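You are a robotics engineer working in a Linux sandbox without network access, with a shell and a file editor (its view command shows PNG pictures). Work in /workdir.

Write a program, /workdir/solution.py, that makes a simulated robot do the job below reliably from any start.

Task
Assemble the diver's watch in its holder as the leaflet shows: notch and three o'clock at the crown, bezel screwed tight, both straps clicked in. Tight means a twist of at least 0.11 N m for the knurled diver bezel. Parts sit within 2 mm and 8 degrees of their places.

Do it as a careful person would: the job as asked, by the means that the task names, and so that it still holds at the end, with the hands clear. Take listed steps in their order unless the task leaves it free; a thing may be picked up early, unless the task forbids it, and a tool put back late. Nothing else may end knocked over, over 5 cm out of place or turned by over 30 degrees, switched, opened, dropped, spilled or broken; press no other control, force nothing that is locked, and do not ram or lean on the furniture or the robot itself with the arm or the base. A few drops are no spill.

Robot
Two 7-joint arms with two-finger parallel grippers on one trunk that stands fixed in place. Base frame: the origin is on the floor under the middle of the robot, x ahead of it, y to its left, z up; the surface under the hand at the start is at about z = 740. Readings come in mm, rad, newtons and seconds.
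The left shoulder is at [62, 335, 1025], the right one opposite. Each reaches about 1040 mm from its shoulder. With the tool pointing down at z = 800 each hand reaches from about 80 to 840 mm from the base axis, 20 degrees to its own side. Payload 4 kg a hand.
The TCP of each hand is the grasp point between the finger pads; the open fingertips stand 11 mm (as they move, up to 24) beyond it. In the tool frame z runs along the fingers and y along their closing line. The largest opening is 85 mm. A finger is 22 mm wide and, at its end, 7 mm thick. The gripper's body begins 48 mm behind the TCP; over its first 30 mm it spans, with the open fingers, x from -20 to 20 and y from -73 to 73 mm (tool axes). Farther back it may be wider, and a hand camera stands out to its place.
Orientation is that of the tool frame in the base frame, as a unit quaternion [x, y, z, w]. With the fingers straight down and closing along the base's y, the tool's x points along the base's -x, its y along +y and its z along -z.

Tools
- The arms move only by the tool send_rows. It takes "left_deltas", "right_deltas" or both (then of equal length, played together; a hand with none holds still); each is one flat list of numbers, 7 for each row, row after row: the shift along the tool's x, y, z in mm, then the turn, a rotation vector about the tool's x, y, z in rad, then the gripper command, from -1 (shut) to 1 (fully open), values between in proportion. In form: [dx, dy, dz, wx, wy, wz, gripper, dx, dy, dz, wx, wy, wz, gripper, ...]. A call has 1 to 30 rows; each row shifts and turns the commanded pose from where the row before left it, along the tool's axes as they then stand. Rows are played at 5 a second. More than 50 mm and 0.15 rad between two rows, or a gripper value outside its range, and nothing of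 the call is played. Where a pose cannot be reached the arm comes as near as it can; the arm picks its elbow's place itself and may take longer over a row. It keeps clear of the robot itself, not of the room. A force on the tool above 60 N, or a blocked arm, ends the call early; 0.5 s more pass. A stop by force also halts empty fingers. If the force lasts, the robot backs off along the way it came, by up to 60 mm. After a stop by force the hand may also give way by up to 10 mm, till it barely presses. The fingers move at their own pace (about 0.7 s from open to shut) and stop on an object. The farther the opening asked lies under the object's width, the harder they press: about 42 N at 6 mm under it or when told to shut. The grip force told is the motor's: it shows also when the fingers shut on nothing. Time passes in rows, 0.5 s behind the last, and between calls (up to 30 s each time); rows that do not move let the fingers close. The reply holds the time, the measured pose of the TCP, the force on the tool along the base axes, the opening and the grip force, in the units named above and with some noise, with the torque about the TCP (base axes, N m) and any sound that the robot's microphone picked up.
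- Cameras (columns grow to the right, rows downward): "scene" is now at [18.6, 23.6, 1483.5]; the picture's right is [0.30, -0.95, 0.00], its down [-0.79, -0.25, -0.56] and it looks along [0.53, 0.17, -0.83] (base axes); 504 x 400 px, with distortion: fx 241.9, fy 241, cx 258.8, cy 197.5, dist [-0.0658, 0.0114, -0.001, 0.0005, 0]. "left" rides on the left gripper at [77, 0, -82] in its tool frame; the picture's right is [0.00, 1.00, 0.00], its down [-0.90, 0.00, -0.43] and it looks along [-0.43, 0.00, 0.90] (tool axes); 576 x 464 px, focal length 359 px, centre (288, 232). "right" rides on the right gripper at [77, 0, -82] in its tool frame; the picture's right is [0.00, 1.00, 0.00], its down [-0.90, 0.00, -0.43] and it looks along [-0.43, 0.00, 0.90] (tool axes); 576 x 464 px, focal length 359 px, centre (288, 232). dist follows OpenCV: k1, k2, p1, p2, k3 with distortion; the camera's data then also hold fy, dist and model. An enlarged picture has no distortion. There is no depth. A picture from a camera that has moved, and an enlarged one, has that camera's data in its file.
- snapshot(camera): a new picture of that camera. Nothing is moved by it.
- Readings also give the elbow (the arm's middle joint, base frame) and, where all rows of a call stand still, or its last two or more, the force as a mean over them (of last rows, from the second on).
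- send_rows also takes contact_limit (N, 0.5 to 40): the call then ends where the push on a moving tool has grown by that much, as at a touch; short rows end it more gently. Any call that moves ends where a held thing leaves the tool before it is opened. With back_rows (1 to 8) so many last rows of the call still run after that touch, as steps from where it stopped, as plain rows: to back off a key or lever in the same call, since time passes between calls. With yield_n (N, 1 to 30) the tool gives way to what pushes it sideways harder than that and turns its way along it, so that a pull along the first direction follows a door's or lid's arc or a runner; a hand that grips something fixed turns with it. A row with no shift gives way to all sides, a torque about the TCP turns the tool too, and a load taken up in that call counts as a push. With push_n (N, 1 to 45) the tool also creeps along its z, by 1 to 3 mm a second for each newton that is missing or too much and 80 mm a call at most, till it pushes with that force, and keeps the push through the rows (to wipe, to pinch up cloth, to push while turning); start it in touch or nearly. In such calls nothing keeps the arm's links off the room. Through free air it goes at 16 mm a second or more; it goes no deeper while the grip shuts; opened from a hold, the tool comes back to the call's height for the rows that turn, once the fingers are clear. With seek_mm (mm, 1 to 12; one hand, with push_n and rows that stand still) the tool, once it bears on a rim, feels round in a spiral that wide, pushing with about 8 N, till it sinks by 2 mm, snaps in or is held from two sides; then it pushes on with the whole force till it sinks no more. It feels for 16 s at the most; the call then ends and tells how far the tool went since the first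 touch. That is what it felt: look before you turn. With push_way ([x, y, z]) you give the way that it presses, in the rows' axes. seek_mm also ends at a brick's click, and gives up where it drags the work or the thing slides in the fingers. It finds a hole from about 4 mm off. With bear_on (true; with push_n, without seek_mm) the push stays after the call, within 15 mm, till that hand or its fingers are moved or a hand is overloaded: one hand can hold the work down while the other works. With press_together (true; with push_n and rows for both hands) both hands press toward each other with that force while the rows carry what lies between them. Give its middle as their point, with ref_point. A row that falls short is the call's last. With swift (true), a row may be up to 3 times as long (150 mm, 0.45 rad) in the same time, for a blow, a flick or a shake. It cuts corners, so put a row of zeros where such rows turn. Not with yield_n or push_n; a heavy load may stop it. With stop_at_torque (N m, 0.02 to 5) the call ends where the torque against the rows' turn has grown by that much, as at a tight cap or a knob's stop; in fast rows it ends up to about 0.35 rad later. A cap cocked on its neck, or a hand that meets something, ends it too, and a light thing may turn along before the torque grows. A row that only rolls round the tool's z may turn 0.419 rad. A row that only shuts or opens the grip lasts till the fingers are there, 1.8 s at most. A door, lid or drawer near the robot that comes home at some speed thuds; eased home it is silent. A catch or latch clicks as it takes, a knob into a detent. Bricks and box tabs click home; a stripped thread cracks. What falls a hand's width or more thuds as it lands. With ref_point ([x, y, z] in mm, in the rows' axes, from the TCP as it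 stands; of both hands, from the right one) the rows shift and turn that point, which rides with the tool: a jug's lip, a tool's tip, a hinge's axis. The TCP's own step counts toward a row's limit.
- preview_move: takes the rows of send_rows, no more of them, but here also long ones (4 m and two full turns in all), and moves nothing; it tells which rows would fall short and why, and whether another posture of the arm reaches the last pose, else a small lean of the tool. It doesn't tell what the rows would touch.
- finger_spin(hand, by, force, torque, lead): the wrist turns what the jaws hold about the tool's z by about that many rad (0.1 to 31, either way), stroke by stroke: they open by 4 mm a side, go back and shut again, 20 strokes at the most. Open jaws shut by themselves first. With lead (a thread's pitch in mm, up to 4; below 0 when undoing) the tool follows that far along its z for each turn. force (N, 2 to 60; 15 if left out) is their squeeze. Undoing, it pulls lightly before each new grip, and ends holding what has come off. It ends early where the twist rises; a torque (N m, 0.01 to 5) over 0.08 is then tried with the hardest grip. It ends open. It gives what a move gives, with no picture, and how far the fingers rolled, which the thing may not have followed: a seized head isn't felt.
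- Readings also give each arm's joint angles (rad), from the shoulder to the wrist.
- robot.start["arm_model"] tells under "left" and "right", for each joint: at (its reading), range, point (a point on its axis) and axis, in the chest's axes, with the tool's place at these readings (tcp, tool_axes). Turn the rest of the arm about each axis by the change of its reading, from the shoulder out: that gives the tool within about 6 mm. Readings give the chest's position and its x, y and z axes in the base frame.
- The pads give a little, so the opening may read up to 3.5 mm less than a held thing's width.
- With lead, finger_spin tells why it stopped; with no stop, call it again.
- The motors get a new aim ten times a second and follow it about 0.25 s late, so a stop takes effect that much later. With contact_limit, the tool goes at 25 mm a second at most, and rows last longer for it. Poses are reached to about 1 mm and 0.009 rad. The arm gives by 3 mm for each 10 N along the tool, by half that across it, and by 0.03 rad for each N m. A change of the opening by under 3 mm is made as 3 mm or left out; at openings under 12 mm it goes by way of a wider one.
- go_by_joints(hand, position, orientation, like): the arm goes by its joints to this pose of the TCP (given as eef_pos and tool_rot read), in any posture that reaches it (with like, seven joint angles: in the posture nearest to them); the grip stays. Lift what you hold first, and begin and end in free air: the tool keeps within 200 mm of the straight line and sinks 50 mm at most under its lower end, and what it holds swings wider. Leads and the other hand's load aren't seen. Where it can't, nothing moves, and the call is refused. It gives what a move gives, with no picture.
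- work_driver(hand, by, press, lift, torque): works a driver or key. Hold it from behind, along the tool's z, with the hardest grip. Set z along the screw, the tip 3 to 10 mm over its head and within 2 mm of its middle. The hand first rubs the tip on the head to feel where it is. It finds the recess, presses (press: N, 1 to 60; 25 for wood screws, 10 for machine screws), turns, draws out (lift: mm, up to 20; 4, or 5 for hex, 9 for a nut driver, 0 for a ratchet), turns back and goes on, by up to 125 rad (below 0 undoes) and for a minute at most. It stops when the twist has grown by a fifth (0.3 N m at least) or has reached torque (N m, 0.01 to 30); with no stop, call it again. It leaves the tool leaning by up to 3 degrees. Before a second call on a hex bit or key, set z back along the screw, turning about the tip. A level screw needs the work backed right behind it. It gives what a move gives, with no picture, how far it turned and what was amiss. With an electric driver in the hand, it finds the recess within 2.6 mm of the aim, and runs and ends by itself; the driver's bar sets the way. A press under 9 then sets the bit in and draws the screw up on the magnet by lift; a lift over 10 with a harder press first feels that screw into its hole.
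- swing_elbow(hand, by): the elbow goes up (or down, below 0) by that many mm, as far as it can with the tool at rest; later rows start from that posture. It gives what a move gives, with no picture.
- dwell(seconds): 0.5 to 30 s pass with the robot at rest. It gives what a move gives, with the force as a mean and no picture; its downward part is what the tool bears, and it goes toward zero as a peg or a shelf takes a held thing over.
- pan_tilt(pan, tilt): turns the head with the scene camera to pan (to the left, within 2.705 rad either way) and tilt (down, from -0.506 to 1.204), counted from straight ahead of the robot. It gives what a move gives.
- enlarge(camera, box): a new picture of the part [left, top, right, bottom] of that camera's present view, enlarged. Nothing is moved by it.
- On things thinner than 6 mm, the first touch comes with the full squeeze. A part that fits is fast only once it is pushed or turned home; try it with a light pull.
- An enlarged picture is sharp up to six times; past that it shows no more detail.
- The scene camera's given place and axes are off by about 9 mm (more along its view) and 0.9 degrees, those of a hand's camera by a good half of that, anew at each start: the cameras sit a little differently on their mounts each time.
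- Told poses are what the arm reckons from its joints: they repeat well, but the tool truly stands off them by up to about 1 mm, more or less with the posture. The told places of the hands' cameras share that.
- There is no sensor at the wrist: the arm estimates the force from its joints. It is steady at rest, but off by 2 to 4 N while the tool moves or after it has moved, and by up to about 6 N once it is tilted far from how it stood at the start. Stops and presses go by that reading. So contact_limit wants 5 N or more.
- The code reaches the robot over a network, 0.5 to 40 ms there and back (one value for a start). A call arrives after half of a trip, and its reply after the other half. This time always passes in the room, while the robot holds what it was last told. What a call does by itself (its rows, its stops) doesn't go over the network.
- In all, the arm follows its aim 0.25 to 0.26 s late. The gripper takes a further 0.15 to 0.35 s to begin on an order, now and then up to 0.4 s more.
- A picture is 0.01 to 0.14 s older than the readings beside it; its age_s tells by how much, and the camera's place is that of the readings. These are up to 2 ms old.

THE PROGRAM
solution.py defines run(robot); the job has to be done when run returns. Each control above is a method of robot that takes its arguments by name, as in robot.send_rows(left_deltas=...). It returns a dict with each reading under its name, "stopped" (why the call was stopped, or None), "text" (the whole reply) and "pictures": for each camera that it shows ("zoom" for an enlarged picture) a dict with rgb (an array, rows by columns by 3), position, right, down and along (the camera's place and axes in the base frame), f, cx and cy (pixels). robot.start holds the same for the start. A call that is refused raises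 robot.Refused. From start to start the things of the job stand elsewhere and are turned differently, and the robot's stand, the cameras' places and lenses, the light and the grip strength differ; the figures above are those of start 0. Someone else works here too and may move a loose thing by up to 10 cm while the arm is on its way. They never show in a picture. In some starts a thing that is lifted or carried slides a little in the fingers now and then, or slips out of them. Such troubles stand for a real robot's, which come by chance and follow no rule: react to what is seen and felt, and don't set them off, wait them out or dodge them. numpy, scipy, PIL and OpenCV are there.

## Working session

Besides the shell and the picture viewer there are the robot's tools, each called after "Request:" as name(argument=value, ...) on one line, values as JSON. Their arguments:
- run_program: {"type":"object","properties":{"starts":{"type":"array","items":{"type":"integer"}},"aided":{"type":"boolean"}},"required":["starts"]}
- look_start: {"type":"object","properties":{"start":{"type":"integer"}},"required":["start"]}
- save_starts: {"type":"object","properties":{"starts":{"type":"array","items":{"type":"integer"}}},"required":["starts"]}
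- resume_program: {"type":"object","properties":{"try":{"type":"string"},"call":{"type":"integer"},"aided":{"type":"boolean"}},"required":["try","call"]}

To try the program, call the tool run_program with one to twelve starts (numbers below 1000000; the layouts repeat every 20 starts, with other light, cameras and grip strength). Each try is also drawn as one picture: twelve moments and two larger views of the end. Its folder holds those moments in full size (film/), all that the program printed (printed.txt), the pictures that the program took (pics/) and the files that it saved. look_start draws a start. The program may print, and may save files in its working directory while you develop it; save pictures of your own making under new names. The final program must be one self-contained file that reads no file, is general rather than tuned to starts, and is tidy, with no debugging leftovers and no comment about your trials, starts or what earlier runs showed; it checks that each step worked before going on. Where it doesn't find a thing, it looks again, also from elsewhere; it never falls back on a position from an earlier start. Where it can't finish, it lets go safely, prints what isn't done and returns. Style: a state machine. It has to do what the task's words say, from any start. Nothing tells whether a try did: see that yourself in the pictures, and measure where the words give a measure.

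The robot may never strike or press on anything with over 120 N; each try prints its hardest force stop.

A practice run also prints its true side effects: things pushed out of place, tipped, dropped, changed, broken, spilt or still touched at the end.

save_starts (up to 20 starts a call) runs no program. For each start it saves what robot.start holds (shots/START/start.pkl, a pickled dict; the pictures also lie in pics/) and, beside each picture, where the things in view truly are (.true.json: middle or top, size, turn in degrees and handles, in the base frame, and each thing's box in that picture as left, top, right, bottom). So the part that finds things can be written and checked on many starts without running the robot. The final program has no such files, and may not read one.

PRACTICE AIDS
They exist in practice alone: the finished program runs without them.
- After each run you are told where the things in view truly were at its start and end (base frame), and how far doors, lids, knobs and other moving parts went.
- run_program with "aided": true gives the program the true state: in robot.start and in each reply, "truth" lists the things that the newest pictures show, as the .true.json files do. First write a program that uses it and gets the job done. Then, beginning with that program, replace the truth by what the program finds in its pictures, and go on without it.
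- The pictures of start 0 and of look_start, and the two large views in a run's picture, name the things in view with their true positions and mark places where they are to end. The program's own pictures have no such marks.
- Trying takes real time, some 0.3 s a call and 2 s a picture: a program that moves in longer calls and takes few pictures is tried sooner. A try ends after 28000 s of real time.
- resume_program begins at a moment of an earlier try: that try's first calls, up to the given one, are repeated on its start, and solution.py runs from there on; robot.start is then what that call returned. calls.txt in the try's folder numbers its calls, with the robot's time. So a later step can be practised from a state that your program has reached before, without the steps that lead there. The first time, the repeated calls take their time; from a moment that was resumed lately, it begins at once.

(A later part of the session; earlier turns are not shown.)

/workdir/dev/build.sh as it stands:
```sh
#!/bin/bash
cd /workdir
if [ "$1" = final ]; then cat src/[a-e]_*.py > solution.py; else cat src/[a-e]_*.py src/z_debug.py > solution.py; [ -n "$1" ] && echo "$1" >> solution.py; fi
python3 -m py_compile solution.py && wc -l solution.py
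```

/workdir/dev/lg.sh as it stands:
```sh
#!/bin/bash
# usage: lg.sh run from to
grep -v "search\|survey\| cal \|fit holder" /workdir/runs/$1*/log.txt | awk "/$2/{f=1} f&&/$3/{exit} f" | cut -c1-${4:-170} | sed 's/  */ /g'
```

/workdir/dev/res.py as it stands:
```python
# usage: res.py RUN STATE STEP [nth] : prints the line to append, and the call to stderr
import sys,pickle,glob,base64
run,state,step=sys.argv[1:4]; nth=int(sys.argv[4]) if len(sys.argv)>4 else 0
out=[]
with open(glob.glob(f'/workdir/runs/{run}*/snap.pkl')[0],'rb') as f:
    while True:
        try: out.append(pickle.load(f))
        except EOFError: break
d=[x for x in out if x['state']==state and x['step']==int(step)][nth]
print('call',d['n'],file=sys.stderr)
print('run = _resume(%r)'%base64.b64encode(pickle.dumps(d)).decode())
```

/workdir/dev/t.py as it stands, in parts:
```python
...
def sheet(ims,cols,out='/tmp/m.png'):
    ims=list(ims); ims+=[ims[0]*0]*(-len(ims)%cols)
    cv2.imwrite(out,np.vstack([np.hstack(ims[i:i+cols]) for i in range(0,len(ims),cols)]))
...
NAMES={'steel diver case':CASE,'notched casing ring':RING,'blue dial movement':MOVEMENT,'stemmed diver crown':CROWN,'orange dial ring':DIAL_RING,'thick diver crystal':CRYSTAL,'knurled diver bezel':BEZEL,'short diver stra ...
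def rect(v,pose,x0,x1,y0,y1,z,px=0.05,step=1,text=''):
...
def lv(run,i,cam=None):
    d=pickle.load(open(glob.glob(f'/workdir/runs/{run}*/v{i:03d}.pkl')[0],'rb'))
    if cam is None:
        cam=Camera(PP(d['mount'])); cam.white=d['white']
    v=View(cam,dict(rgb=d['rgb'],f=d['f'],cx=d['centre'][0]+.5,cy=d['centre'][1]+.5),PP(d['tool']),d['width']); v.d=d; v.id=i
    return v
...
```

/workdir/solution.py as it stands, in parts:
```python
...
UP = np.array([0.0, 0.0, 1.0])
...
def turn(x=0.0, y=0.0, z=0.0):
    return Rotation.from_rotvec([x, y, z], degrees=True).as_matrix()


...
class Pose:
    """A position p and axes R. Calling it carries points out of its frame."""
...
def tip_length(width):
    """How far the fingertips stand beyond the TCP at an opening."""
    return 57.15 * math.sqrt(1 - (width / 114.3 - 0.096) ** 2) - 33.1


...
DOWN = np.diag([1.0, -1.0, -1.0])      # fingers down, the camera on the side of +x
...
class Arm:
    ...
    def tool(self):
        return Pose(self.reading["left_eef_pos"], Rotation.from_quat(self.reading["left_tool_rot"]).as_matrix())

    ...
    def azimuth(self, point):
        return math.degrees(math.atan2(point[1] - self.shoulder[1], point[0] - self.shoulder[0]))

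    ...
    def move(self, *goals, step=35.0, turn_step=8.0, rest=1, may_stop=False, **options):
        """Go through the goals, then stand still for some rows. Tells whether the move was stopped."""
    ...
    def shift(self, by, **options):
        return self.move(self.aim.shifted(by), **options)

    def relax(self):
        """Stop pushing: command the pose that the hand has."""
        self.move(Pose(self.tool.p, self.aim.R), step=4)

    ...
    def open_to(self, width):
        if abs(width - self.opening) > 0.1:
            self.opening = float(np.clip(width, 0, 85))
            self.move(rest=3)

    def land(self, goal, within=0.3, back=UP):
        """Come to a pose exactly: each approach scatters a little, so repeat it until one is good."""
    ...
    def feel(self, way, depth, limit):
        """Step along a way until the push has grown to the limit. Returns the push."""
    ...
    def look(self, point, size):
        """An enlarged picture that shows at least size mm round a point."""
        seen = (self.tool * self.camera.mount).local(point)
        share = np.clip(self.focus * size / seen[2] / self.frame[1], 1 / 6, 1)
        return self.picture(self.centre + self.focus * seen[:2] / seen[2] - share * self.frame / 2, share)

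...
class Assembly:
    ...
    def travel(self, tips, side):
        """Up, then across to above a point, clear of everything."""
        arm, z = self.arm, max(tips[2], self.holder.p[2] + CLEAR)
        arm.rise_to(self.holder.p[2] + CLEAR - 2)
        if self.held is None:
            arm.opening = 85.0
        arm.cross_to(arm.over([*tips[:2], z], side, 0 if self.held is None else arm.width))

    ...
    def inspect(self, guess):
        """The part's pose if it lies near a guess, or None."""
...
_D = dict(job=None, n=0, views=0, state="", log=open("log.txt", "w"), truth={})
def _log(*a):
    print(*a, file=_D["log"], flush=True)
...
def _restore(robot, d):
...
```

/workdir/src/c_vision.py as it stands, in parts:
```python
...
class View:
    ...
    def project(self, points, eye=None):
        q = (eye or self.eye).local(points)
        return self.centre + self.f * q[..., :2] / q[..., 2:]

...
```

View /tmp/m.png

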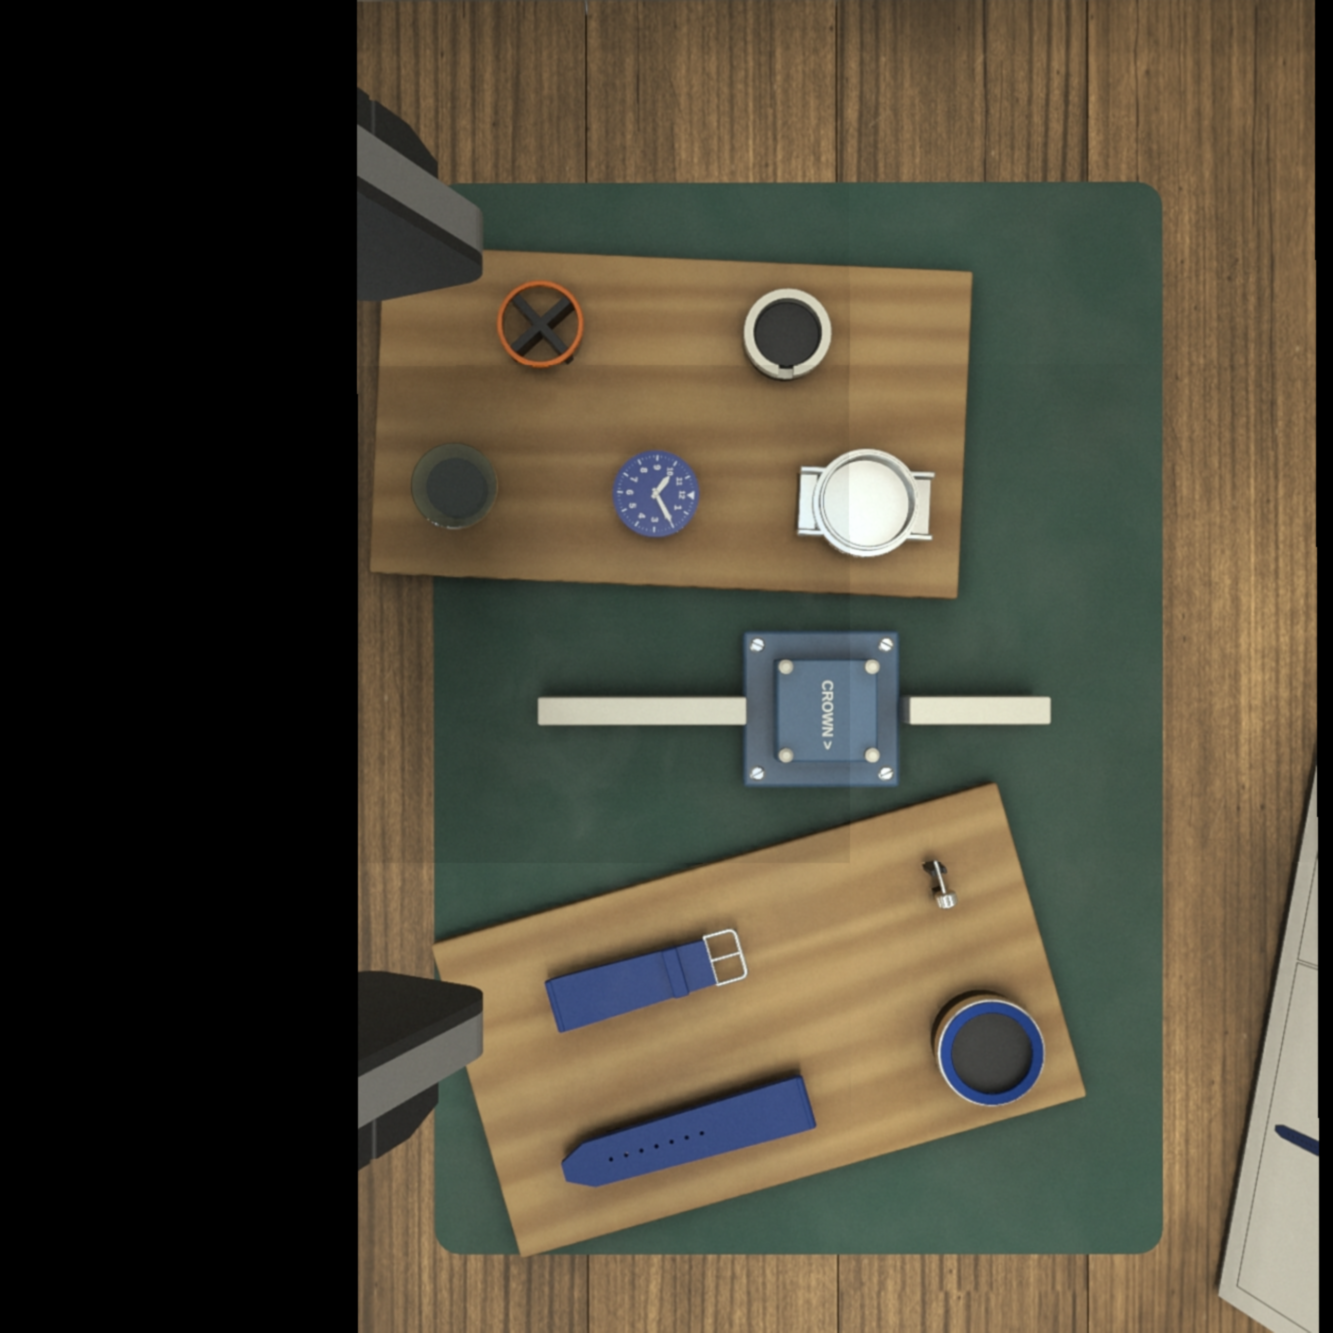

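```bash
cd /workdir; for s in 2 3 4 5 8 10; do echo "== $s"; cut -c1-150 runs/035_start$s/printed.txt; done; dev/lg.sh 035_start8 "^PICK dial" "^FIND crystal" | head -50
```

```text
== 2
PICK, dial ring: stopped in row 1 (left hand): the held thing left the tool; the commanded pose is now the measured one
The dial ring is nowhere to be seen.
Not done: dial ring, crystal, bezel, short strap, long strap
== 3
PICK, short strap: stopped in row 3 (left hand): the held thing left the tool; the commanded pose is now the measured one
LAY_ON, long strap: stopped in row 5 (left hand): the held thing left the tool; the commanded pose is now the measured one
LAY_ON, long strap: stopped in row 5 (left hand): the held thing left the tool; the commanded pose is now the measured one
PICK, long strap: the hand does not get to its place
PICK, long strap: the hand does not get to its place
PICK, long strap: the hand does not get to its place
PICK, long strap: the hand does not get to its place
PICK, long strap: the hand does not get to its place
Not done: long strap
== 4
PICK, short strap: the fingers did not get hold of it
PICK, short strap: the fingers did not get hold of it
LAY_ON, long strap: stopped in row 5 (left hand): the held thing left the tool; the commanded pose is now the measured one
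The watch is assembled.
== 5
PICK, dial ring: stopped in row 3 (left hand): the held thing left the tool; the commanded pose is now the measured one
PICK, dial ring: the fingers did not get hold of it
PICK, dial ring: stopped in row 3 (left hand): the held thing left the tool; the commanded pose is now the measured one
PICK, dial ring: the hand does not get to its place
SET_DOWN, dial ring: it has slipped out of the fingers
PICK, dial ring: stopped in row 7 (left hand): the force on the tool changed by as much as was asked; the commanded pose now lies on the row's line, a
PICK, short strap: the fingers did not get hold of it
PICK, short strap: the fingers did not get hold of it
PICK, short strap: the fingers did not get hold of it
PICK, short strap: the fingers did not get hold of it
PICK, short strap: stopped in row 3 (left hand): the held thing left the tool; the commanded pose is now the measured one
RECOVER, short strap: stopped in row 2 (left hand): the held thing left the tool; the commanded pose is now the measured one
PICK, short strap: the fingers did not get hold of it
Not done: short strap, long strap
== 8
SET_DOWN, dial ring: stopped in row 5 (left hand): the held thing left the tool; the commanded pose is now the measured one
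PICK, dial ring: the fingers did not get hold of it
PICK, dial ring: the fingers did not get hold of it
PICK, dial ring: the fingers did not get hold of it
PICK, dial ring: the fingers did not get hold of it
PICK, dial ring: the fingers did not get hold of it
PICK, dial ring: the fingers did not get hold of it
Not done: dial ring, crystal, bezel, short strap, long strap
== 10
SET_DOWN, casing ring: stopped in row 6 (left hand): the held thing left the tool; the commanded pose is now the measured one
PICK, casing ring: the hand does not get to its place
PICK, casing ring: the hand does not get to its place
PICK, casing ring: the hand does not get to its place
The watch is assembled.
PICK dial ring call 188 t 255 cpu 41 w 85.3/0.0 
 land 5 [-0.24 0.23 -0.29] F [-0.5 -0.8 2.3]
 T orange dial ring [516.0, 344.0, 760.0] -90.0 0 [759.0, 761.0]
SET_DOWN dial ring call 197 t 268 cpu 41 w 38.0/19.4 
 T orange dial ring [516.0, 344.0, 787.0] -90.0 0 [786.0, 788.0]
 ! 199 send_rows ['stopped in row 5 (left hand): the held thing left the tool; the commanded pose is now the measured one']
 T orange dial ring [572.0, 265.0, 751.0] -101.0 4 [749.0, 754.0]
 TROUBLE Trouble('stopped in row 5 (left hand): the held thing left the tool; the commanded pose is now the measured one')
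RECOVER dial ring call 199 t 271 cpu 41 w 31.7/0.0 
 T orange dial ring [572.0, 265.0, 750.0] -101.0 0 [749.0, 751.0]
FIND dial ring call 201 t 273 cpu 41 w 45.5/0.1 
 fit dial ring [49, 50] [-109.63 -47.81 -14.2 ] yaw 0.0 tilt 1.0 met 0.43 moved [ 0.06 -0. 0.03] [ 0.9 0.41 -0. ]
 fit dial ring [49, 50] [-109.69 -47.86 -14.6 ] yaw 0.0 tilt 0.0 met 0.40 moved [-0.06 -0.05 0. ] [ 0. 0. -0.]
PICK dial ring call 228 t 305 cpu 47 w 85.3/0.1 
 land 9 [-0.41 -0.1 0.02] F [-0.3 -1. 1.9]
 T orange dial ring [573.0, 265.0, 750.0] -100.0 0 [749.0, 751.0]
 TROUBLE Trouble('the fingers did not get hold of it')
RECOVER dial ring call 241 t 324 cpu 47 w 35.1/0.4 
FIND dial ring call 243 t 327 cpu 47 w 46.3/0.1 
 fit dial ring [51, 52] [-109.21 -47.62 -14.3 ] yaw 0.0 tilt 1.3 met 0.48 moved [0.13 0.24 0.7 ] [ 0.05 1.29 -0. ]
 fit dial ring [51, 52] [-109.24 -47.69 -14.65] yaw 0.0 tilt 0.0 met 0.43 moved [-0.03 -0.06 0. ] [-0. 0. -0.]
PICK dial ring call 249 t 332 cpu 48 w 85.3/0.0 
 land 5 [ 0.12 0.32 -0.13] F [-1. -1.1 4.1]
 TROUBLE Trouble('the fingers did not get hold of it')
RECOVER dial ring call 259 t 348 cpu 48 w 35.6/0.8 
FIND dial ring call 261 t 350 cpu 48 w 45.2/0.0 
 fit dial ring [53, 54] [-109.28 -47.57 -14.3 ] yaw -0.0 tilt 1.5 met 0.45 moved [0.06 0.12 0.7 ] [-0.06 1.51 -0. ]
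 fit dial ring [53, 54] [-109.28 -47.67 -14.65] yaw -0.0 tilt 0.0 met 0.40 moved [-0.01 -0.1 0. ] [-0. 0. -0.]
PICK dial ring call 268 t 358 cpu 48 w 85.3/0.1 
 land 4 [ 0.01 -0.26 -0.33] F [-1.1 -0.3 0.4]
 T orange dial ring [573.0, 265.0, 751.0] -100.0 2 [749.0, 753.0]
 TROUBLE Trouble('the fingers did not get hold of it')
RECOVER dial ring call 278 t 375 cpu 48 w 35.1/0.1 
 T orange dial ring [573.0, 265.0, 750.0] -100.0 0 [749.0, 751.0]
FIND dial ring call 280 t 377 cpu 48 w 46.0/0.1 
 fit dial ring [55, 56] [-108.99 -47.06 -14.34] yaw -0.0 tilt 1.3 met 0.46 moved [0.39 0.16 0.66] [-0.19 1.32 -0. ]
 fit dial ring [55, 56] [-109. -47.14 -14.67] yaw -0.0 tilt 0.0 met 0.41 moved [-0.01 -0.08 0. ] [-0. 0. -0.]
PICK dial ring call 288 t 387 cpu 49 w 85.3/0.0 
 land 3 [-0.23 0.21 0.09] F [-0.3 -1.8 1.3]
 T orange dial ring [573.0, 264.0, 750.0] -100.0 1 [749.0, 752.0]
 TROUBLE Trouble('the fingers did not get hold of it')
RECOVER dial ring call 295 t 397 cpu 49 w 34.3/0.2 
 T orange dial ring [573.0, 264.0, 750.0] -100.0 0 [749.0, 751.0]
FIND dial ring call 297 t 400 cpu 49 w 45.5/0.0 
 fit dial ring [57, 58] [-108.86 -46.91 -13.82] yaw 0.0 tilt 0.7 met 0.48 moved [0.15 0.11 0.39] [ 0.51 0.5 -0. ]
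 fit dial ring [57, 58] [-108.97 -47.02 -14.41] yaw 0.0 tilt 0.0 met 0.42 moved [-0.11 -0.11 0. ] [-0. 0. -0.]
PICK dial ring call 303 t 404 cpu 49 w 85.3/0.0 
 land 3 [-0.03 0.06 -0.17] F [-0.2 0.6 1.1]
 T orange dial ring [574.0, 265.0, 750.0] -100.0 0 [749.0, 751.0]
 TROUBLE Trouble('the fingers did not get hold of it')
```

```bash
cd /workdir; cat runs/036_start8/log.txt | cut -c1-200 | tail -60; tail -60 solution.py | cut -c1-200 | grep -v _resume
```

```text
    search dial ring 7 [-109.79  -46.51  -15.  ] yaw 0.0 tilt 0.0 score 0.57
    search dial ring 8 [-109.79  -46.51  -15.  ] yaw 0.0 tilt 0.0 score 0.50
    fit dial ring [7, 8] [-109.7   -46.59  -14.51] yaw 0.0 tilt 1.0 met 0.43 moved [ 0.09 -0.08  0.49] [ 0.29  0.97 -0.  ]
    fit dial ring [7, 8] [-109.72  -46.59  -14.76] yaw 0.0 tilt 0.0 met 0.41 moved [-0.01  0.    0.  ] [ 0.  0. -0.]
X --- outside 10 (41, 38, 35, 32)
    land 1 [ 0.19 -0.   -0.37] F [-1.2  0.5  2.9]
X down v 9 ring [574.0, 265.0, 750.0] -101.0 0 [749.0, 751.0] F [-3.23  0.77 17.3 ] tips [575.32 263.3  748.8 ] w 44.7 3.3
      ! 276 send_rows ['stopped in row 2 (left hand): the held thing left the tool; the commanded pose is now the measured one']
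      T orange dial ring [575.0, 265.0, 750.0] -101.0 0 [749.0, 751.0]
X stopped in row 2 (left hand): the held thing left the tool; the commanded pose is now the measured one
X w41 v 10 ring [575.0, 265.0, 750.0] -101.0 0 [749.0, 751.0] F [-2.75  0.05 17.38] tips [573.96 263.5  748.73] w 39.3 1.1
      T orange dial ring [574.0, 265.0, 750.0] -101.0 0 [749.0, 751.0]
X w38 v 11 ring [574.0, 265.0, 750.0] -101.0 0 [749.0, 751.0] F [0.24 0.85 3.26] tips [573.67 263.47 748.67] w 38.0 0.3
X w35 v 12 ring [574.0, 265.0, 750.0] -101.0 0 [749.0, 751.0] F [-1.52  0.29  6.34] tips [575.2  262.94 750.89] w 35.6 0.5
X w32 v 13 ring [574.0, 265.0, 750.0] -101.0 0 [749.0, 751.0] F [-2.32 -0.6   7.88] tips [574.67 263.   750.9 ] w 32.8 0.8
X lifted v 14 ring [574.0, 265.0, 750.0] -101.0 0 [749.0, 751.0] F [-2.1 -2.2  0. ] tips [574.5  262.83 756.77] w 32.5 0.0
    search dial ring 15 [-108.93  -43.32   -5.  ] yaw 0.0 tilt 0.0 score 0.29
    search dial ring 16 [-105.32  -46.47   -5.  ] yaw 0.0 tilt 0.0 score 0.29
    search dial ring 15 [-109.78  -46.14  -15.  ] yaw 0.0 tilt 0.0 score 0.55
    search dial ring 16 [-109.78  -46.14  -15.  ] yaw 0.0 tilt 0.0 score 0.51
    fit dial ring [15, 16] [-109.71  -46.07  -14.64] yaw -0.0 tilt 1.9 met 0.46 moved [0.07 0.07 0.36] [-0.5   1.83 -0.  ]
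    fit dial ring [15, 16] [-109.66  -46.08  -14.82] yaw -0.0 tilt 0.0 met 0.39 moved [ 0.04 -0.01  0.  ] [-0.  0. -0.]
X --- outside 20 (41, 38, 35, 32)
    land 10 [ 0.36 -0.35  0.09] F [-2.  -0.6  2.7]
      T orange dial ring [575.0, 265.0, 750.0] -101.0 0 [749.0, 751.0]
X down v 17 ring [575.0, 265.0, 750.0] -101.0 0 [749.0, 751.0] F [-6.01  0.09 26.11] tips [576.2  263.3  748.71] w 42.1 6.0
X w41 v 18 ring [575.0, 265.0, 750.0] -101.0 0 [749.0, 751.0] F [-6.    0.08 26.16] tips [576.2  263.3  748.71] w 42.1 5.7
      ! 320 send_rows ['stopped in row 2 (left hand): the held thing left the tool; the commanded pose is now the measured one']
      T orange dial ring [576.0, 265.0, 750.0] -100.0 0 [749.0, 751.0]
X stopped in row 2 (left hand): the held thing left the tool; the commanded pose is now the measured one
X w38 v 19 ring [576.0, 265.0, 750.0] -100.0 0 [749.0, 751.0] F [-6.68  0.55 28.06] tips [575.74 262.9  748.97] w 38.0 5.2
      ! 322 send_rows ['stopped in row 3 (left hand): the held thing left the tool; the commanded pose is now the measured one']
X stopped in row 3 (left hand): the held thing left the tool; the commanded pose is now the measured one
X w35 v 20 ring [576.0, 265.0, 750.0] -100.0 0 [749.0, 751.0] F [-2.52 -1.01  5.8 ] tips [576.1  262.7  750.95] w 31.2 0.2
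X w32 v 21 ring [576.0, 265.0, 750.0] -100.0 0 [749.0, 751.0] F [-3.41 -0.78  6.1 ] tips [576.1  262.7  750.95] w 31.2 0.7
X lifted v 22 ring [576.0, 265.0, 750.0] -100.0 0 [749.0, 751.0] F [-1.2 -1.   0.6] tips [575.53 262.8  755.45] w 31.2 0.0
    search dial ring 23 [-109.29  -41.49   -5.  ] yaw 0.0 tilt 0.0 score 0.29
    search dial ring 24 [-105.68  -44.64   -5.  ] yaw 0.0 tilt 0.0 score 0.28
    search dial ring 23 [-110.17  -44.28  -15.  ] yaw 0.0 tilt 0.0 score 0.54
    search dial ring 24 [-110.17  -43.83  -15.  ] yaw 0.0 tilt 0.0 score 0.51
    fit dial ring [23, 24] [-110.04  -44.15  -14.45] yaw -0.0 tilt 1.4 met 0.45 moved [-0.16 -0.21 -0.22] [-0.32  1.33 -0.  ]
    fit dial ring [23, 24] [-110.05  -44.19  -14.73] yaw -0.0 tilt 0.0 met 0.41 moved [-0.01 -0.04  0.  ] [-0.  0. -0.]
X --- outside 10 (28,)
    land 5 [-0.01 -0.2  -0.1 ] F [-0.6 -0.7  1. ]
X down v 25 ring [576.0, 265.0, 750.0] -100.0 0 [749.0, 751.0] F [-1.61 -0.65 13.44] tips [576.   264.   748.66] w 44.5 1.3
      ! 351 send_rows ['stopped in row 3 (left hand): the held thing left the tool; the commanded pose is now the measured one']
      T orange dial ring [577.0, 265.0, 750.0] -100.0 0 [749.0, 751.0]
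      T thick diver crystal [484.0, 270.0, 761.0] -90.0 0 [759.0, 762.0]
      T case parts board [580.0, 305.0, 750.0] -90.0 0 [740.0, 761.0]
X stopped in row 3 (left hand): the held thing left the tool; the commanded pose is now the measured one
X w28 v 26 ring [577.0, 265.0, 750.0] -100.0 0 [749.0, 751.0] F [-3.99 -1.23 15.95] tips [575.67 263.47 751.2 ] w 28.1 0.1
X lifted v 27 ring [577.0, 265.0, 750.0] -100.0 0 [749.0, 751.0] F [-1.3 -1.   0.8] tips [576.83 263.27 757.  ] w 28.1 0.1
    search dial ring 28 [-108.82  -40.46   -5.  ] yaw 0.0 tilt 0.0 score 0.30
    search dial ring 29 [-105.66  -42.26   -5.  ] yaw 0.0 tilt 0.0 score 0.28
    search dial ring 28 [-110.12  -43.29  -15.  ] yaw 0.0 tilt 0.0 score 0.55
    search dial ring 29 [-110.12  -43.29  -15.  ] yaw 0.0 tilt 0.0 score 0.50
    fit dial ring [28, 29] [-109.75  -43.09  -14.28] yaw 0.0 tilt 1.5 met 0.46 moved [0.37 0.2  0.72] [ 0.33  1.45 -0.  ]
    fit dial ring [28, 29] [-109.76  -43.13  -14.64] yaw 0.0 tilt 0.0 met 0.41 moved [-0.01 -0.04  0.  ] [ 0.  0. -0.]
X --- inside
    land 1 [1.3  0.29 6.74] F [-5.3  0.3 15.9]
        a.camera = Camera(_Q(d["mount"])); a.camera.white = d["white"]; a.frame, a.focus, a.centre = d["frame"], d["focus"], d["centre"]
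    Arm.__init__ = init
    j = Assembly(robot); _D["n"] = d["n"]; _D["job"] = j
    j.steps = STEPS[d["step"]:]; j.calibrated = True
    j.holder, j.case, j.part, j.held, j.placed = _Q(d["holder"]), _Q(d["case"]), _Q(d["part"]), _Q(d["held"]), d["placed"]
    by = {t.name: t for t in SURVEY_ORDER + [HOLDER]}
    j.places = {by[k]: [_Q(p) for p in v] for k, v in d["places"].items()}
    j.tries = Counter({State[k]: v for k, v in d["tries"].items()})
    return j
    import base64
    d = _D["snap"] = _pk.loads(base64.b64decode(b))
    return lambda robot: _restore(robot, d).run(State[d["state"]])
def _wrap(name):
    f = getattr(Assembly, name.lower())
    def g(self):
        _D["job"], _D["state"] = self, name
        _snap(self, name)
        if _D.get("stop") == (name, len(STEPS) - len(self.steps)): return State.END
        _log("%s %s  call %d t %.0f cpu %.0f w %.1f/%.1f" % (name, self.step.thing.name if self.steps else "", _D["n"], self.arm.reading["time_s"], _time.process_time(), self.arm.width, self.arm.readi
             ("holder " + _ps(self.holder)) if name == "FIND" and len(self.steps) == 9 else "")
        try: return f(self)
        except Exception as e:
            _log("  TROUBLE", repr(e)); raise
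    setattr(Assembly, name.lower(), g)
for _s in State:
    if hasattr(Assembly, _s.name.lower()): _wrap(_s.name)
def run(robot):
    j=_restore(robot,_D["snap"]); arm=j.arm
    def T(tag,pic=True):
        v=arm.look(arm.tips,60)
        _log("X",tag,"v",v.id,"ring",*_D["truth"]["orange dial ring"],"F",arm.force,"tips",arm.tips,"w",arm.width,arm.reading["left_grip_force"])
    part=j.part
    def down(p,side,w,press):
        j.travel(p,side); arm.open_to(w)
        arm.move(arm.over(p+UP*8,side,w),step=5); arm.land(arm.over(p+UP*3,side,w))
        arm.feel(-UP,20,press); T("down")
    def fin():
        try:
            arm.relax(); arm.shift(UP*6,step=3); T("lifted"); arm.shift(-UP*5,step=3)
        except Trouble as e: _log("X lost")
    for press,steps in ((4,(41,38,35,32)),(10,(41,38,35,32)),(20,(41,38,35,32)),(10,(28,))):
        _log("X --- outside",press,steps)
        down(part.p,part.yaw,44,press)
        for w in steps:
            try: arm.open_to(w)
            except Trouble as e: _log("X",e)
            T("w%d"%w)
        fin(); arm.open_to(46); part=j.inspect(part)
    _log("X --- inside")
    down(part.p,part.yaw,0,3)
    for w in (8,12,15,18,21):
        arm.open_to(w); T("w%d"%w)
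    fin(); arm.open_to(0); arm.rise_to(800); part=j.inspect(part)
    _log("X --- wall")
    down(part([0,16,0]),part.yaw,13,5)
    for w in (0,):
        arm.open_to(w); T("w%d"%w)
    fin(); arm.open_to(13)
```

```bash
cd /workdir; dev/build.sh "$(python3 dev/res.py 035_start8 PICK 4 1)"; cat > /tmp/x.py <<'E'
def run(robot):
    j=_restore(robot,_D["snap"]); arm=j.arm
    def T(tag,pt):
        v=arm.look(arm.tips,60)
        _log("X",tag,"v",v.id,"ring",*_D["truth"]["orange dial ring"],"F",arm.force,"corner",arm.tool([pt,0,tip_length(arm.width)]),"w",arm.width,arm.reading["left_grip_force"])
    part=j.part
    for beta,press,sq in ((45,3,2.8),(30,3,2.8),(55,3,2.8),(15,3,2.8)):
      try:
        _log("X --- tilt",beta,press)
        side=arm.azimuth(part.p)
        j.travel(part.p,side); arm.open_to(44)
        R=turn(z=side)@turn(y=-beta)@DOWN
        cx=-11 if (R@[-1,0,0])[2]<0 else 11
        at=lambda z: Pose(part.p+UP*z,R)*Pose((-cx,0,-tip_length(38)))
        arm.move(at(40)); arm.move(at(8),step=5,contact_limit=10); arm.land(at(3))
        arm.feel(-UP,12,press); T("down",cx)
        arm.move(Pose(arm.tool.p-UP*0.5,arm.aim.R),step=4)
        for w in (37.7-sq,):
            arm.opening=w; arm.move(rest=4,may_stop=True)
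            T("w%d"%w,cx)
        arm.shift(UP*7,step=3,may_stop=True); T("lifted",cx); arm.shift(-UP*6,step=3,may_stop=True)
        arm.opening=46; arm.move(rest=4,may_stop=True); arm.shift(UP*40,step=10)
        part=j.inspect(part)
      except Trouble as e:
        _log("X trouble",e); arm.relax(); arm.opening=46; arm.shift(UP*40,step=10)
E
cat /tmp/x.py >> solution.py
```

```text
1458 solution.pycall 228
```

Request:
resume_program(try="035_start8", call=228, aided=true)

```text
start 8: the program crashed; ended at 339 s after 27 calls; force stops 0; side effects: none; picture: runs/037_start8/film.png
truly, at the start (base frame, mm): steel diver case middle [664.0, 270.0, 765.0], turned -90.0 degrees; notched casing ring middle [627.0, 344.0, 761.0], turned -90.0 degrees; blue dial movement middle [571.0, 270.0, 763.0], turned -90.0 degrees; stemmed diver crown middle [694.0, -19.0, 763.0], turned -113.0 degrees; orange dial ring middle [517.0, 344.0, 760.0], turned -90.0 degrees; thick diver crystal middle [481.0, 270.0, 761.0], turned -90.0 degrees; knurled diver bezel middle [663.0, -90.0, 763.0], turned -113.0 degrees; short diver strap middle [565.0, 31.0, 762.0], turned -113.0 degrees; long diver strap middle [534.0, -34.0, 761.0], turned -113.0 degrees; clock battery middle [507.0, -227.0, 761.0], turned -90.0 degrees; strap parts board middle [590.0, -19.0, 752.0], turned -113.0 degrees; case parts board middle [577.0, 306.0, 750.0], turned -90.0 degrees; rubber shaft washer middle [507.0, -305.0, 760.0], turned -90.0 degrees; washer board middle [507.0, -315.0, 750.0], turned -90.0 degrees; brass shaft washer middle [507.0, -360.0, 760.0], turned -90.0 degrees; blue dial pan middle [670.0, -330.0, 760.0], turned -90.0 degrees
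truly, at the end (base frame, mm): steel diver case middle [620.0, 156.0, 770.0], turned -90.0 degrees; blue dial movement middle [620.0, 156.0, 770.0], turned -90.0 degrees; orange dial ring middle [573.0, 265.0, 750.0], turned -100.0 degrees; thick diver crystal middle [481.0, 270.0, 761.0], turned -90.0 degrees; knurled diver bezel middle [663.0, -90.0, 763.0], turned -113.0 degrees; short diver strap middle [565.0, 31.0, 762.0], turned -113.0 degrees; long diver strap middle [534.0, -34.0, 761.0], turned -113.0 degrees; case parts board middle [577.0, 306.0, 750.0], turned -90.0 degrees; rubber shaft washer middle [507.0, -305.0, 760.0], turned -90.0 degrees; brass shaft washer middle [507.0, -360.0, 760.0], turned -90.0 degrees; knurled shaft nut middle [507.0, -415.0, 762.0], turned -90.0 degrees; washer board middle [507.0, -315.0, 750.0], turned -90.0 degrees; clock battery middle [507.0, -227.0, 761.0], turned -90.0 degrees; strap parts board middle [590.0, -19.0, 752.0], turned -113.0 degrees; blue dial pan middle [670.0, -330.0, 760.0], turned -90.0 degrees; wooden clock case middle [679.0, -515.0, 751.0], turned -90.0 degrees
Traceback (most recent call last):
  File "solution.py", line 1481, in run
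    part=j.inspect(part)
  File "solution.py", line 982, in inspect
    views = self.views_of(guess([0, 0, thing.top]), guess.yaw + self.step.side, 2 * thing.reach + 30)
  File "solution.py", line 962, in views_of
    self.travel(point + axes @ aside, side)
    ~~~~~~~~~~~^^^^^^^^^^^^^^^^^^^^^^^^^^^^
  File "solution.py", line 954, in travel
    arm.cross_to(arm.over([*tips[:2], z], side, 0 if self.held is None else arm.width))
    ~~~~~~~~~~~~^^^^^^^^^^^^^^^^^^^^^^^^^^^^^^^^^^^^^^^^^^^^^^^^^^^^^^^^^^^^^^^^^^^^^^^
  File "solution.py", line 745, in cross_to
    self.move(leg)
    ~~~~~~~~~^^^^^
  File "solution.py", line 739, in move
    raise Trouble(stopped)
<run_path>.Trouble: stopped in row 5 (left hand): the arm was blocked (upper arm on something outside); the commanded pose is now the measured one

During handling of the above exception, another exception occurred:

Traceback (most recent call last):
  File "solution.py", line 1483, in run
    _log("X trouble",e); arm.relax(); arm.opening=46; arm.shift(UP*40,step=10)
                                                      ~~~~~~~~~^^^^^^^^^^^^^^^
  File "solution.py", line 762, in shift
    return self.move(self.aim.shifted(by), **options)
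           ~~~~~~~~~^^^^^^^^^^^^^^^^^^^^^^^^^^^^^^^^^
  File "solution.py", line 739, in move
    raise Trouble(stopped)
<run_path>.Trouble: stopped in row 5 (left hand): the arm was blocked (upper arm on something outside); the commanded pose is now the measured one
```

```bash
cd /workdir; grep -v "search\|fit " runs/037*/log.txt | cut -c1-200
```

```text
X --- tilt 45 3
      T steel diver case [620.0, 156.0, 770.0] -90.0 0 [764.0, 775.0]
      T blue dial movement [620.0, 156.0, 770.0] -90.0 0 [766.0, 773.0]
      T orange dial ring [572.0, 265.0, 750.0] -101.0 0 [749.0, 751.0]
      T thick diver crystal [481.0, 270.0, 761.0] -90.0 0 [759.0, 762.0]
      T knurled diver bezel [663.0, -90.0, 763.0] -113.0 0 [759.0, 766.0]
      T short diver strap [565.0, 31.0, 762.0] -113.0 0 [759.0, 764.0]
      T long diver strap [534.0, -34.0, 761.0] -113.0 0 [759.0, 763.0]
      T case parts board [577.0, 306.0, 750.0] -90.0 0 [740.0, 761.0]
      T strap parts board [590.0, -19.0, 752.0] -113.0 0 [740.0, 765.0]
      elbow [337.0, 349.0, 1340.9] [564.3 264.3 813.7] [-0.049, 0.723, -0.223, 2.379, -0.133, -0.747, 0.215]
    land 6 [-0.19 -0.05  0.19] F [ 0.7 -3.1  3.1]
X down v 1 ring [572.0, 265.0, 750.0] -101.0 0 [749.0, 751.0] F [-2.55 -2.99  9.2 ] corner [571.39 264.03 748.46] w 44.5 0.5
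      T orange dial ring [573.0, 264.0, 750.0] -101.0 0 [749.0, 751.0]
X w34 v 2 ring [573.0, 264.0, 750.0] -101.0 0 [749.0, 751.0] F [-1.48 -3.06  6.01] corner [571.82 263.94 748.74] w 38.0 19.2
      T orange dial ring [572.0, 264.0, 755.0] -101.0 0 [754.0, 756.0]
X lifted v 3 ring [572.0, 264.0, 755.0] -101.0 0 [754.0, 756.0] F [ 0.5 -4.6  0.9] corner [571.77 263.94 753.82] w 38.0 19.5
      T orange dial ring [573.0, 265.0, 750.0] -101.0 0 [749.0, 751.0]
      T orange dial ring [573.0, 265.0, 750.0] -100.0 0 [749.0, 751.0]
      ! 253 send_rows ['stopped in row 5 (left hand): the arm was blocked (upper arm on something outside); the commanded pose is now ']
      elbow [305.9, 434.9, 1350.1] [575.8 265.6 814. ] [-0.382, 0.695, -0.459, 2.091, 0.405, -0.073, 0.239]
X trouble stopped in row 5 (left hand): the arm was blocked (upper arm on something outside); the commanded pose is now the measured one
      ! 255 send_rows ['stopped in row 5 (left hand): the arm was blocked (upper arm on something outside); the commanded pose is now ']
```

```bash
cd /workdir; cat > /tmp/a.py <<'E'
exec(open('/workdir/dev/t.py').read())
for run in ('035_start2','035_start3','035_start5'):
    n=len(glob.glob(f'/workdir/runs/{run}/v*.pkl'))
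    print(run,[(i,lv(run,i).d['state'][:4],lv(run,i).d['step']) for i in range(46,n+1)])
E
python3 /tmp/a.py; grep "T orange" runs/035_start2/log.txt | tail -3;  grep "T long" runs/035_start3/log.txt | tail -12; grep "T orange" runs/035_start5/log.txt | head -20
```

```text
035_start2 [(46, 'FIND', 4), (47, 'FIND', 4), (48, 'FIND', 4), (49, 'FIND', 4), (50, 'FIND', 4), (51, 'FIND', 4), (52, 'FIND', 4), (53, 'FIND', 4), (54, 'FIND', 4), (55, 'FIND', 4), (56, 'FIND', 4), (57, 'FIND', 4), (58, 'FIND', 4), (59, 'FIND', 4), (60, 'FIND', 4), (61, 'FIND', 4), (62, 'FIND', 4), (63, 'FIND', 4), (64, 'FIND', 4), (65, 'FIND', 4), (66, 'FIND', 4), (67, 'FIND', 4), (68, 'FIND', 4), (69, 'FIND', 4), (70, 'FIND', 4)]
035_start3 [(46, 'CHEC', 5), (47, 'FIND', 6), (48, 'FIND', 6), (49, 'LAY_', 6), (50, 'CHEC', 6), (51, 'CHEC', 6), (52, 'SQUA', 6), (53, 'SQUA', 6), (54, 'FIND', 7), (55, 'FIND', 7), (56, 'FIND', 7), (57, 'FIND', 7), (58, 'LAY_', 7), (59, 'CHEC', 7), (60, 'CHEC', 7), (61, 'CLIC', 7), (62, 'CLIC', 7), (63, 'FIND', 8), (64, 'FIND', 8), (65, 'FIND', 8), (66, 'FIND', 8), (67, 'FIND', 8), (68, 'FIND', 8), (69, 'FIND', 8), (70, 'FIND', 8), (71, 'FIND', 8), (72, 'FIND', 8), (73, 'FIND', 8), (74, 'FIND', 8), (75, 'FIND', 8), (76, 'FIND', 8), (77, 'FIND', 8), (78, 'FIND', 8), (79, 'FIND', 8), (80, 'FIND', 8), (81, 'FIND', 8), (82, 'FIND', 8), (83, 'FIND', 8), (84, 'FIND', 8), (85, 'FIND', 8), (86, 'FIND', 8), (87, 'FIND', 8), (88, 'FIND', 8), (89, 'FIND', 8), (90, 'FIND', 8)]
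035_start5 [(46, 'FIND', 4), (47, 'FIND', 4), (48, 'FIND', 4), (49, 'FIND', 4), (50, 'FIND', 4), (51, 'FIND', 4), (52, 'FIND', 4), (53, 'SET_', 4), (54, 'CHEC', 4), (55, 'CHEC', 4), (56, 'FIND', 5), (57, 'FIND', 5), (58, 'SET_', 5), (59, 'CHEC', 5), (60, 'CHEC', 5), (61, 'FIND', 6), (62, 'FIND', 6), (63, 'LAY_', 6), (64, 'CHEC', 6), (65, 'CHEC', 6), (66, 'SQUA', 6), (67, 'SQUA', 6), (68, 'FIND', 7), (69, 'FIND', 7), (70, 'FIND', 7), (71, 'FIND', 7), (72, 'FIND', 7), (73, 'FIND', 7), (74, 'FIND', 7), (75, 'FIND', 7), (76, 'FIND', 7), (77, 'FIND', 7), (78, 'FIND', 7), (79, 'FIND', 7)]
      T orange dial ring [377.0, 335.0, 768.0] -90.0 90 [745.0, 791.0]
      T orange dial ring [380.0, 421.0, 759.0] -96.0 90 [737.0, 781.0]
      T orange dial ring [385.0, 474.0, 759.0] 81.0 90 [733.0, 785.0]
      T long diver strap [455.0, -16.0, 761.0] -101.0 0 [759.0, 763.0]
      T long diver strap [457.0, -17.0, 761.0] -103.0 0 [759.0, 763.0]
      T long diver strap [457.0, -17.0, 761.0] -102.0 0 [759.0, 763.0]
      T long diver strap [457.0, -18.0, 789.0] -102.0 0 [787.0, 792.0]
      T long diver strap [451.0, 36.0, 756.0] -88.0 29 [748.0, 764.0]
      T long diver strap [452.0, 35.0, 756.0] -88.0 29 [748.0, 764.0]
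      T long diver strap [452.0, 35.0, 756.0] -88.0 28 [748.0, 764.0]
      T long diver strap [452.0, 35.0, 756.0] -88.0 28 [748.0, 763.0]
      T long diver strap [452.0, 35.0, 756.0] -88.0 28 [748.0, 764.0]
      T long diver strap [452.0, 35.0, 756.0] -88.0 28 [748.0, 763.0]
      T long diver strap [452.0, 35.0, 756.0] -89.0 28 [748.0, 763.0]
      T long diver strap [452.0, 35.0, 756.0] -89.0 28 [748.0, 764.0]
      T orange dial ring [472.0, 360.0, 760.0] -85.0 0 [759.0, 761.0]
      T orange dial ring [478.0, 359.0, 757.0] -88.0 21 [749.0, 764.0]
      T orange dial ring [481.0, 365.0, 761.0] -86.0 36 [746.0, 776.0]
      T orange dial ring [481.0, 365.0, 761.0] -85.0 36 [746.0, 776.0]
      T orange dial ring [481.0, 361.0, 756.0] -92.0 20 [748.0, 765.0]
      T orange dial ring [482.0, 361.0, 756.0] -92.0 20 [748.0, 765.0]
      T orange dial ring [483.0, 362.0, 756.0] -92.0 20 [748.0, 765.0]
      T orange dial ring [484.0, 362.0, 756.0] -92.0 20 [748.0, 765.0]
      T orange dial ring [484.0, 362.0, 787.0] -92.0 20 [778.0, 795.0]
      T orange dial ring [502.0, 283.0, 788.0] -137.0 20 [779.0, 796.0]
      T orange dial ring [520.0, 206.0, 789.0] 178.0 20 [780.0, 797.0]
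      T orange dial ring [520.0, 206.0, 789.0] 176.0 2 [787.0, 791.0]
      T orange dial ring [520.0, 207.0, 781.0] 176.0 2 [779.0, 783.0]
      T orange dial ring [520.0, 206.0, 781.0] 176.0 2 [779.0, 783.0]
      T orange dial ring [519.0, 206.0, 780.0] 176.0 2 [778.0, 782.0]
      T orange dial ring [520.0, 206.0, 781.0] 176.0 2 [779.0, 783.0]
      T orange dial ring [520.0, 206.0, 773.0] 178.0 0 [772.0, 774.0]
      T orange dial ring [520.0, 206.0, 773.0] 176.0 0 [772.0, 774.0]
      T orange dial ring [520.0, 205.0, 773.0] 175.0 0 [772.0, 774.0]
      T orange dial ring [519.0, 205.0, 773.0] 175.0 0 [772.0, 774.0]
```

```bash
cd /workdir; cat > /tmp/a.py <<'E'
exec(open('/workdir/dev/t.py').read())
print([(i,lv('035_start2',i).f) for i in range(40,56)])
vs=[lv('035_start2',i) for i in range(65,71)]
ims=[lv('035_start3',i).rgb[...,::-1] for i in (67,68,71)]+[lv('035_start5',i).rgb[...,::-1] for i in (47,48,52)]
sheet([cv2.resize(i,(480,387)) for i in ims],3)
E
python3 /tmp/a.py
```

```text
[(40, 1018.2), (41, 943.8), (42, 946.1), (43, 943.8), (44, 943.8), (45, 946.1), (46, 943.8), (47, 943.8), (48, 946.1), (49, 943.8), (50, 943.8), (51, 946.1), (52, 943.8), (53, 943.8), (54, 946.1), (55, 943.8)]
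```

View /tmp/m.png

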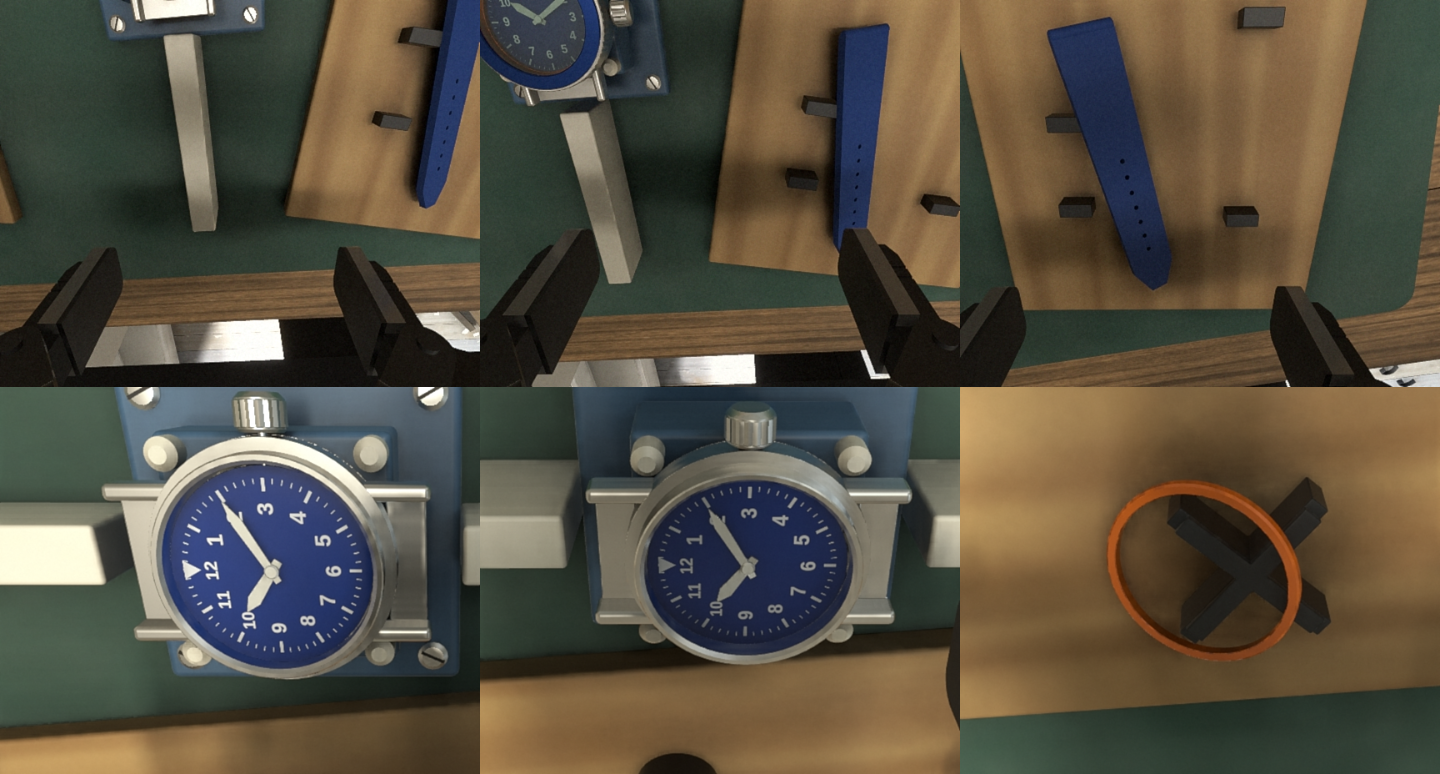

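```bash
cd /workdir; cat > /tmp/a.py <<'E'
exec(open('/workdir/dev/t.py').read())
vs=[lv('035_start2',i) for i in range(41,47)]
T=vs[-1].d['truth']; T0=lv('035_start2',7).d['truth']
ims=[]
for n in list(NAMES)[:5]:
    c,yaw=T0[n][0],T0[n][1]
    pose=Pose([c[0],c[1],759],turn(z=yaw))
    v=min(vs,key=lambda v:np.abs(v.project(pose.p)-[288,232]).max())
    ims.append(rect(v,pose,-30,30,-30,30,0,px=0.2,step=5,text=n))
v=lv('035_start3',71); T0=lv('035_start3',7).d['truth']
im2=[]
for n in ('short diver strap','long diver strap'):
    c,yaw=T0[n][0],T0[n][1]
    pose=Pose([c[0],c[1],759],turn(z=yaw+90))
    im2.append(rect(v,pose,-75,75,-30,30,0,px=0.2,step=5,text=n))
cv2.imwrite('/tmp/m.png',np.vstack([np.hstack(ims),np.hstack(im2)]))
E
python3 /tmp/a.py
```

```text
(no output)
```

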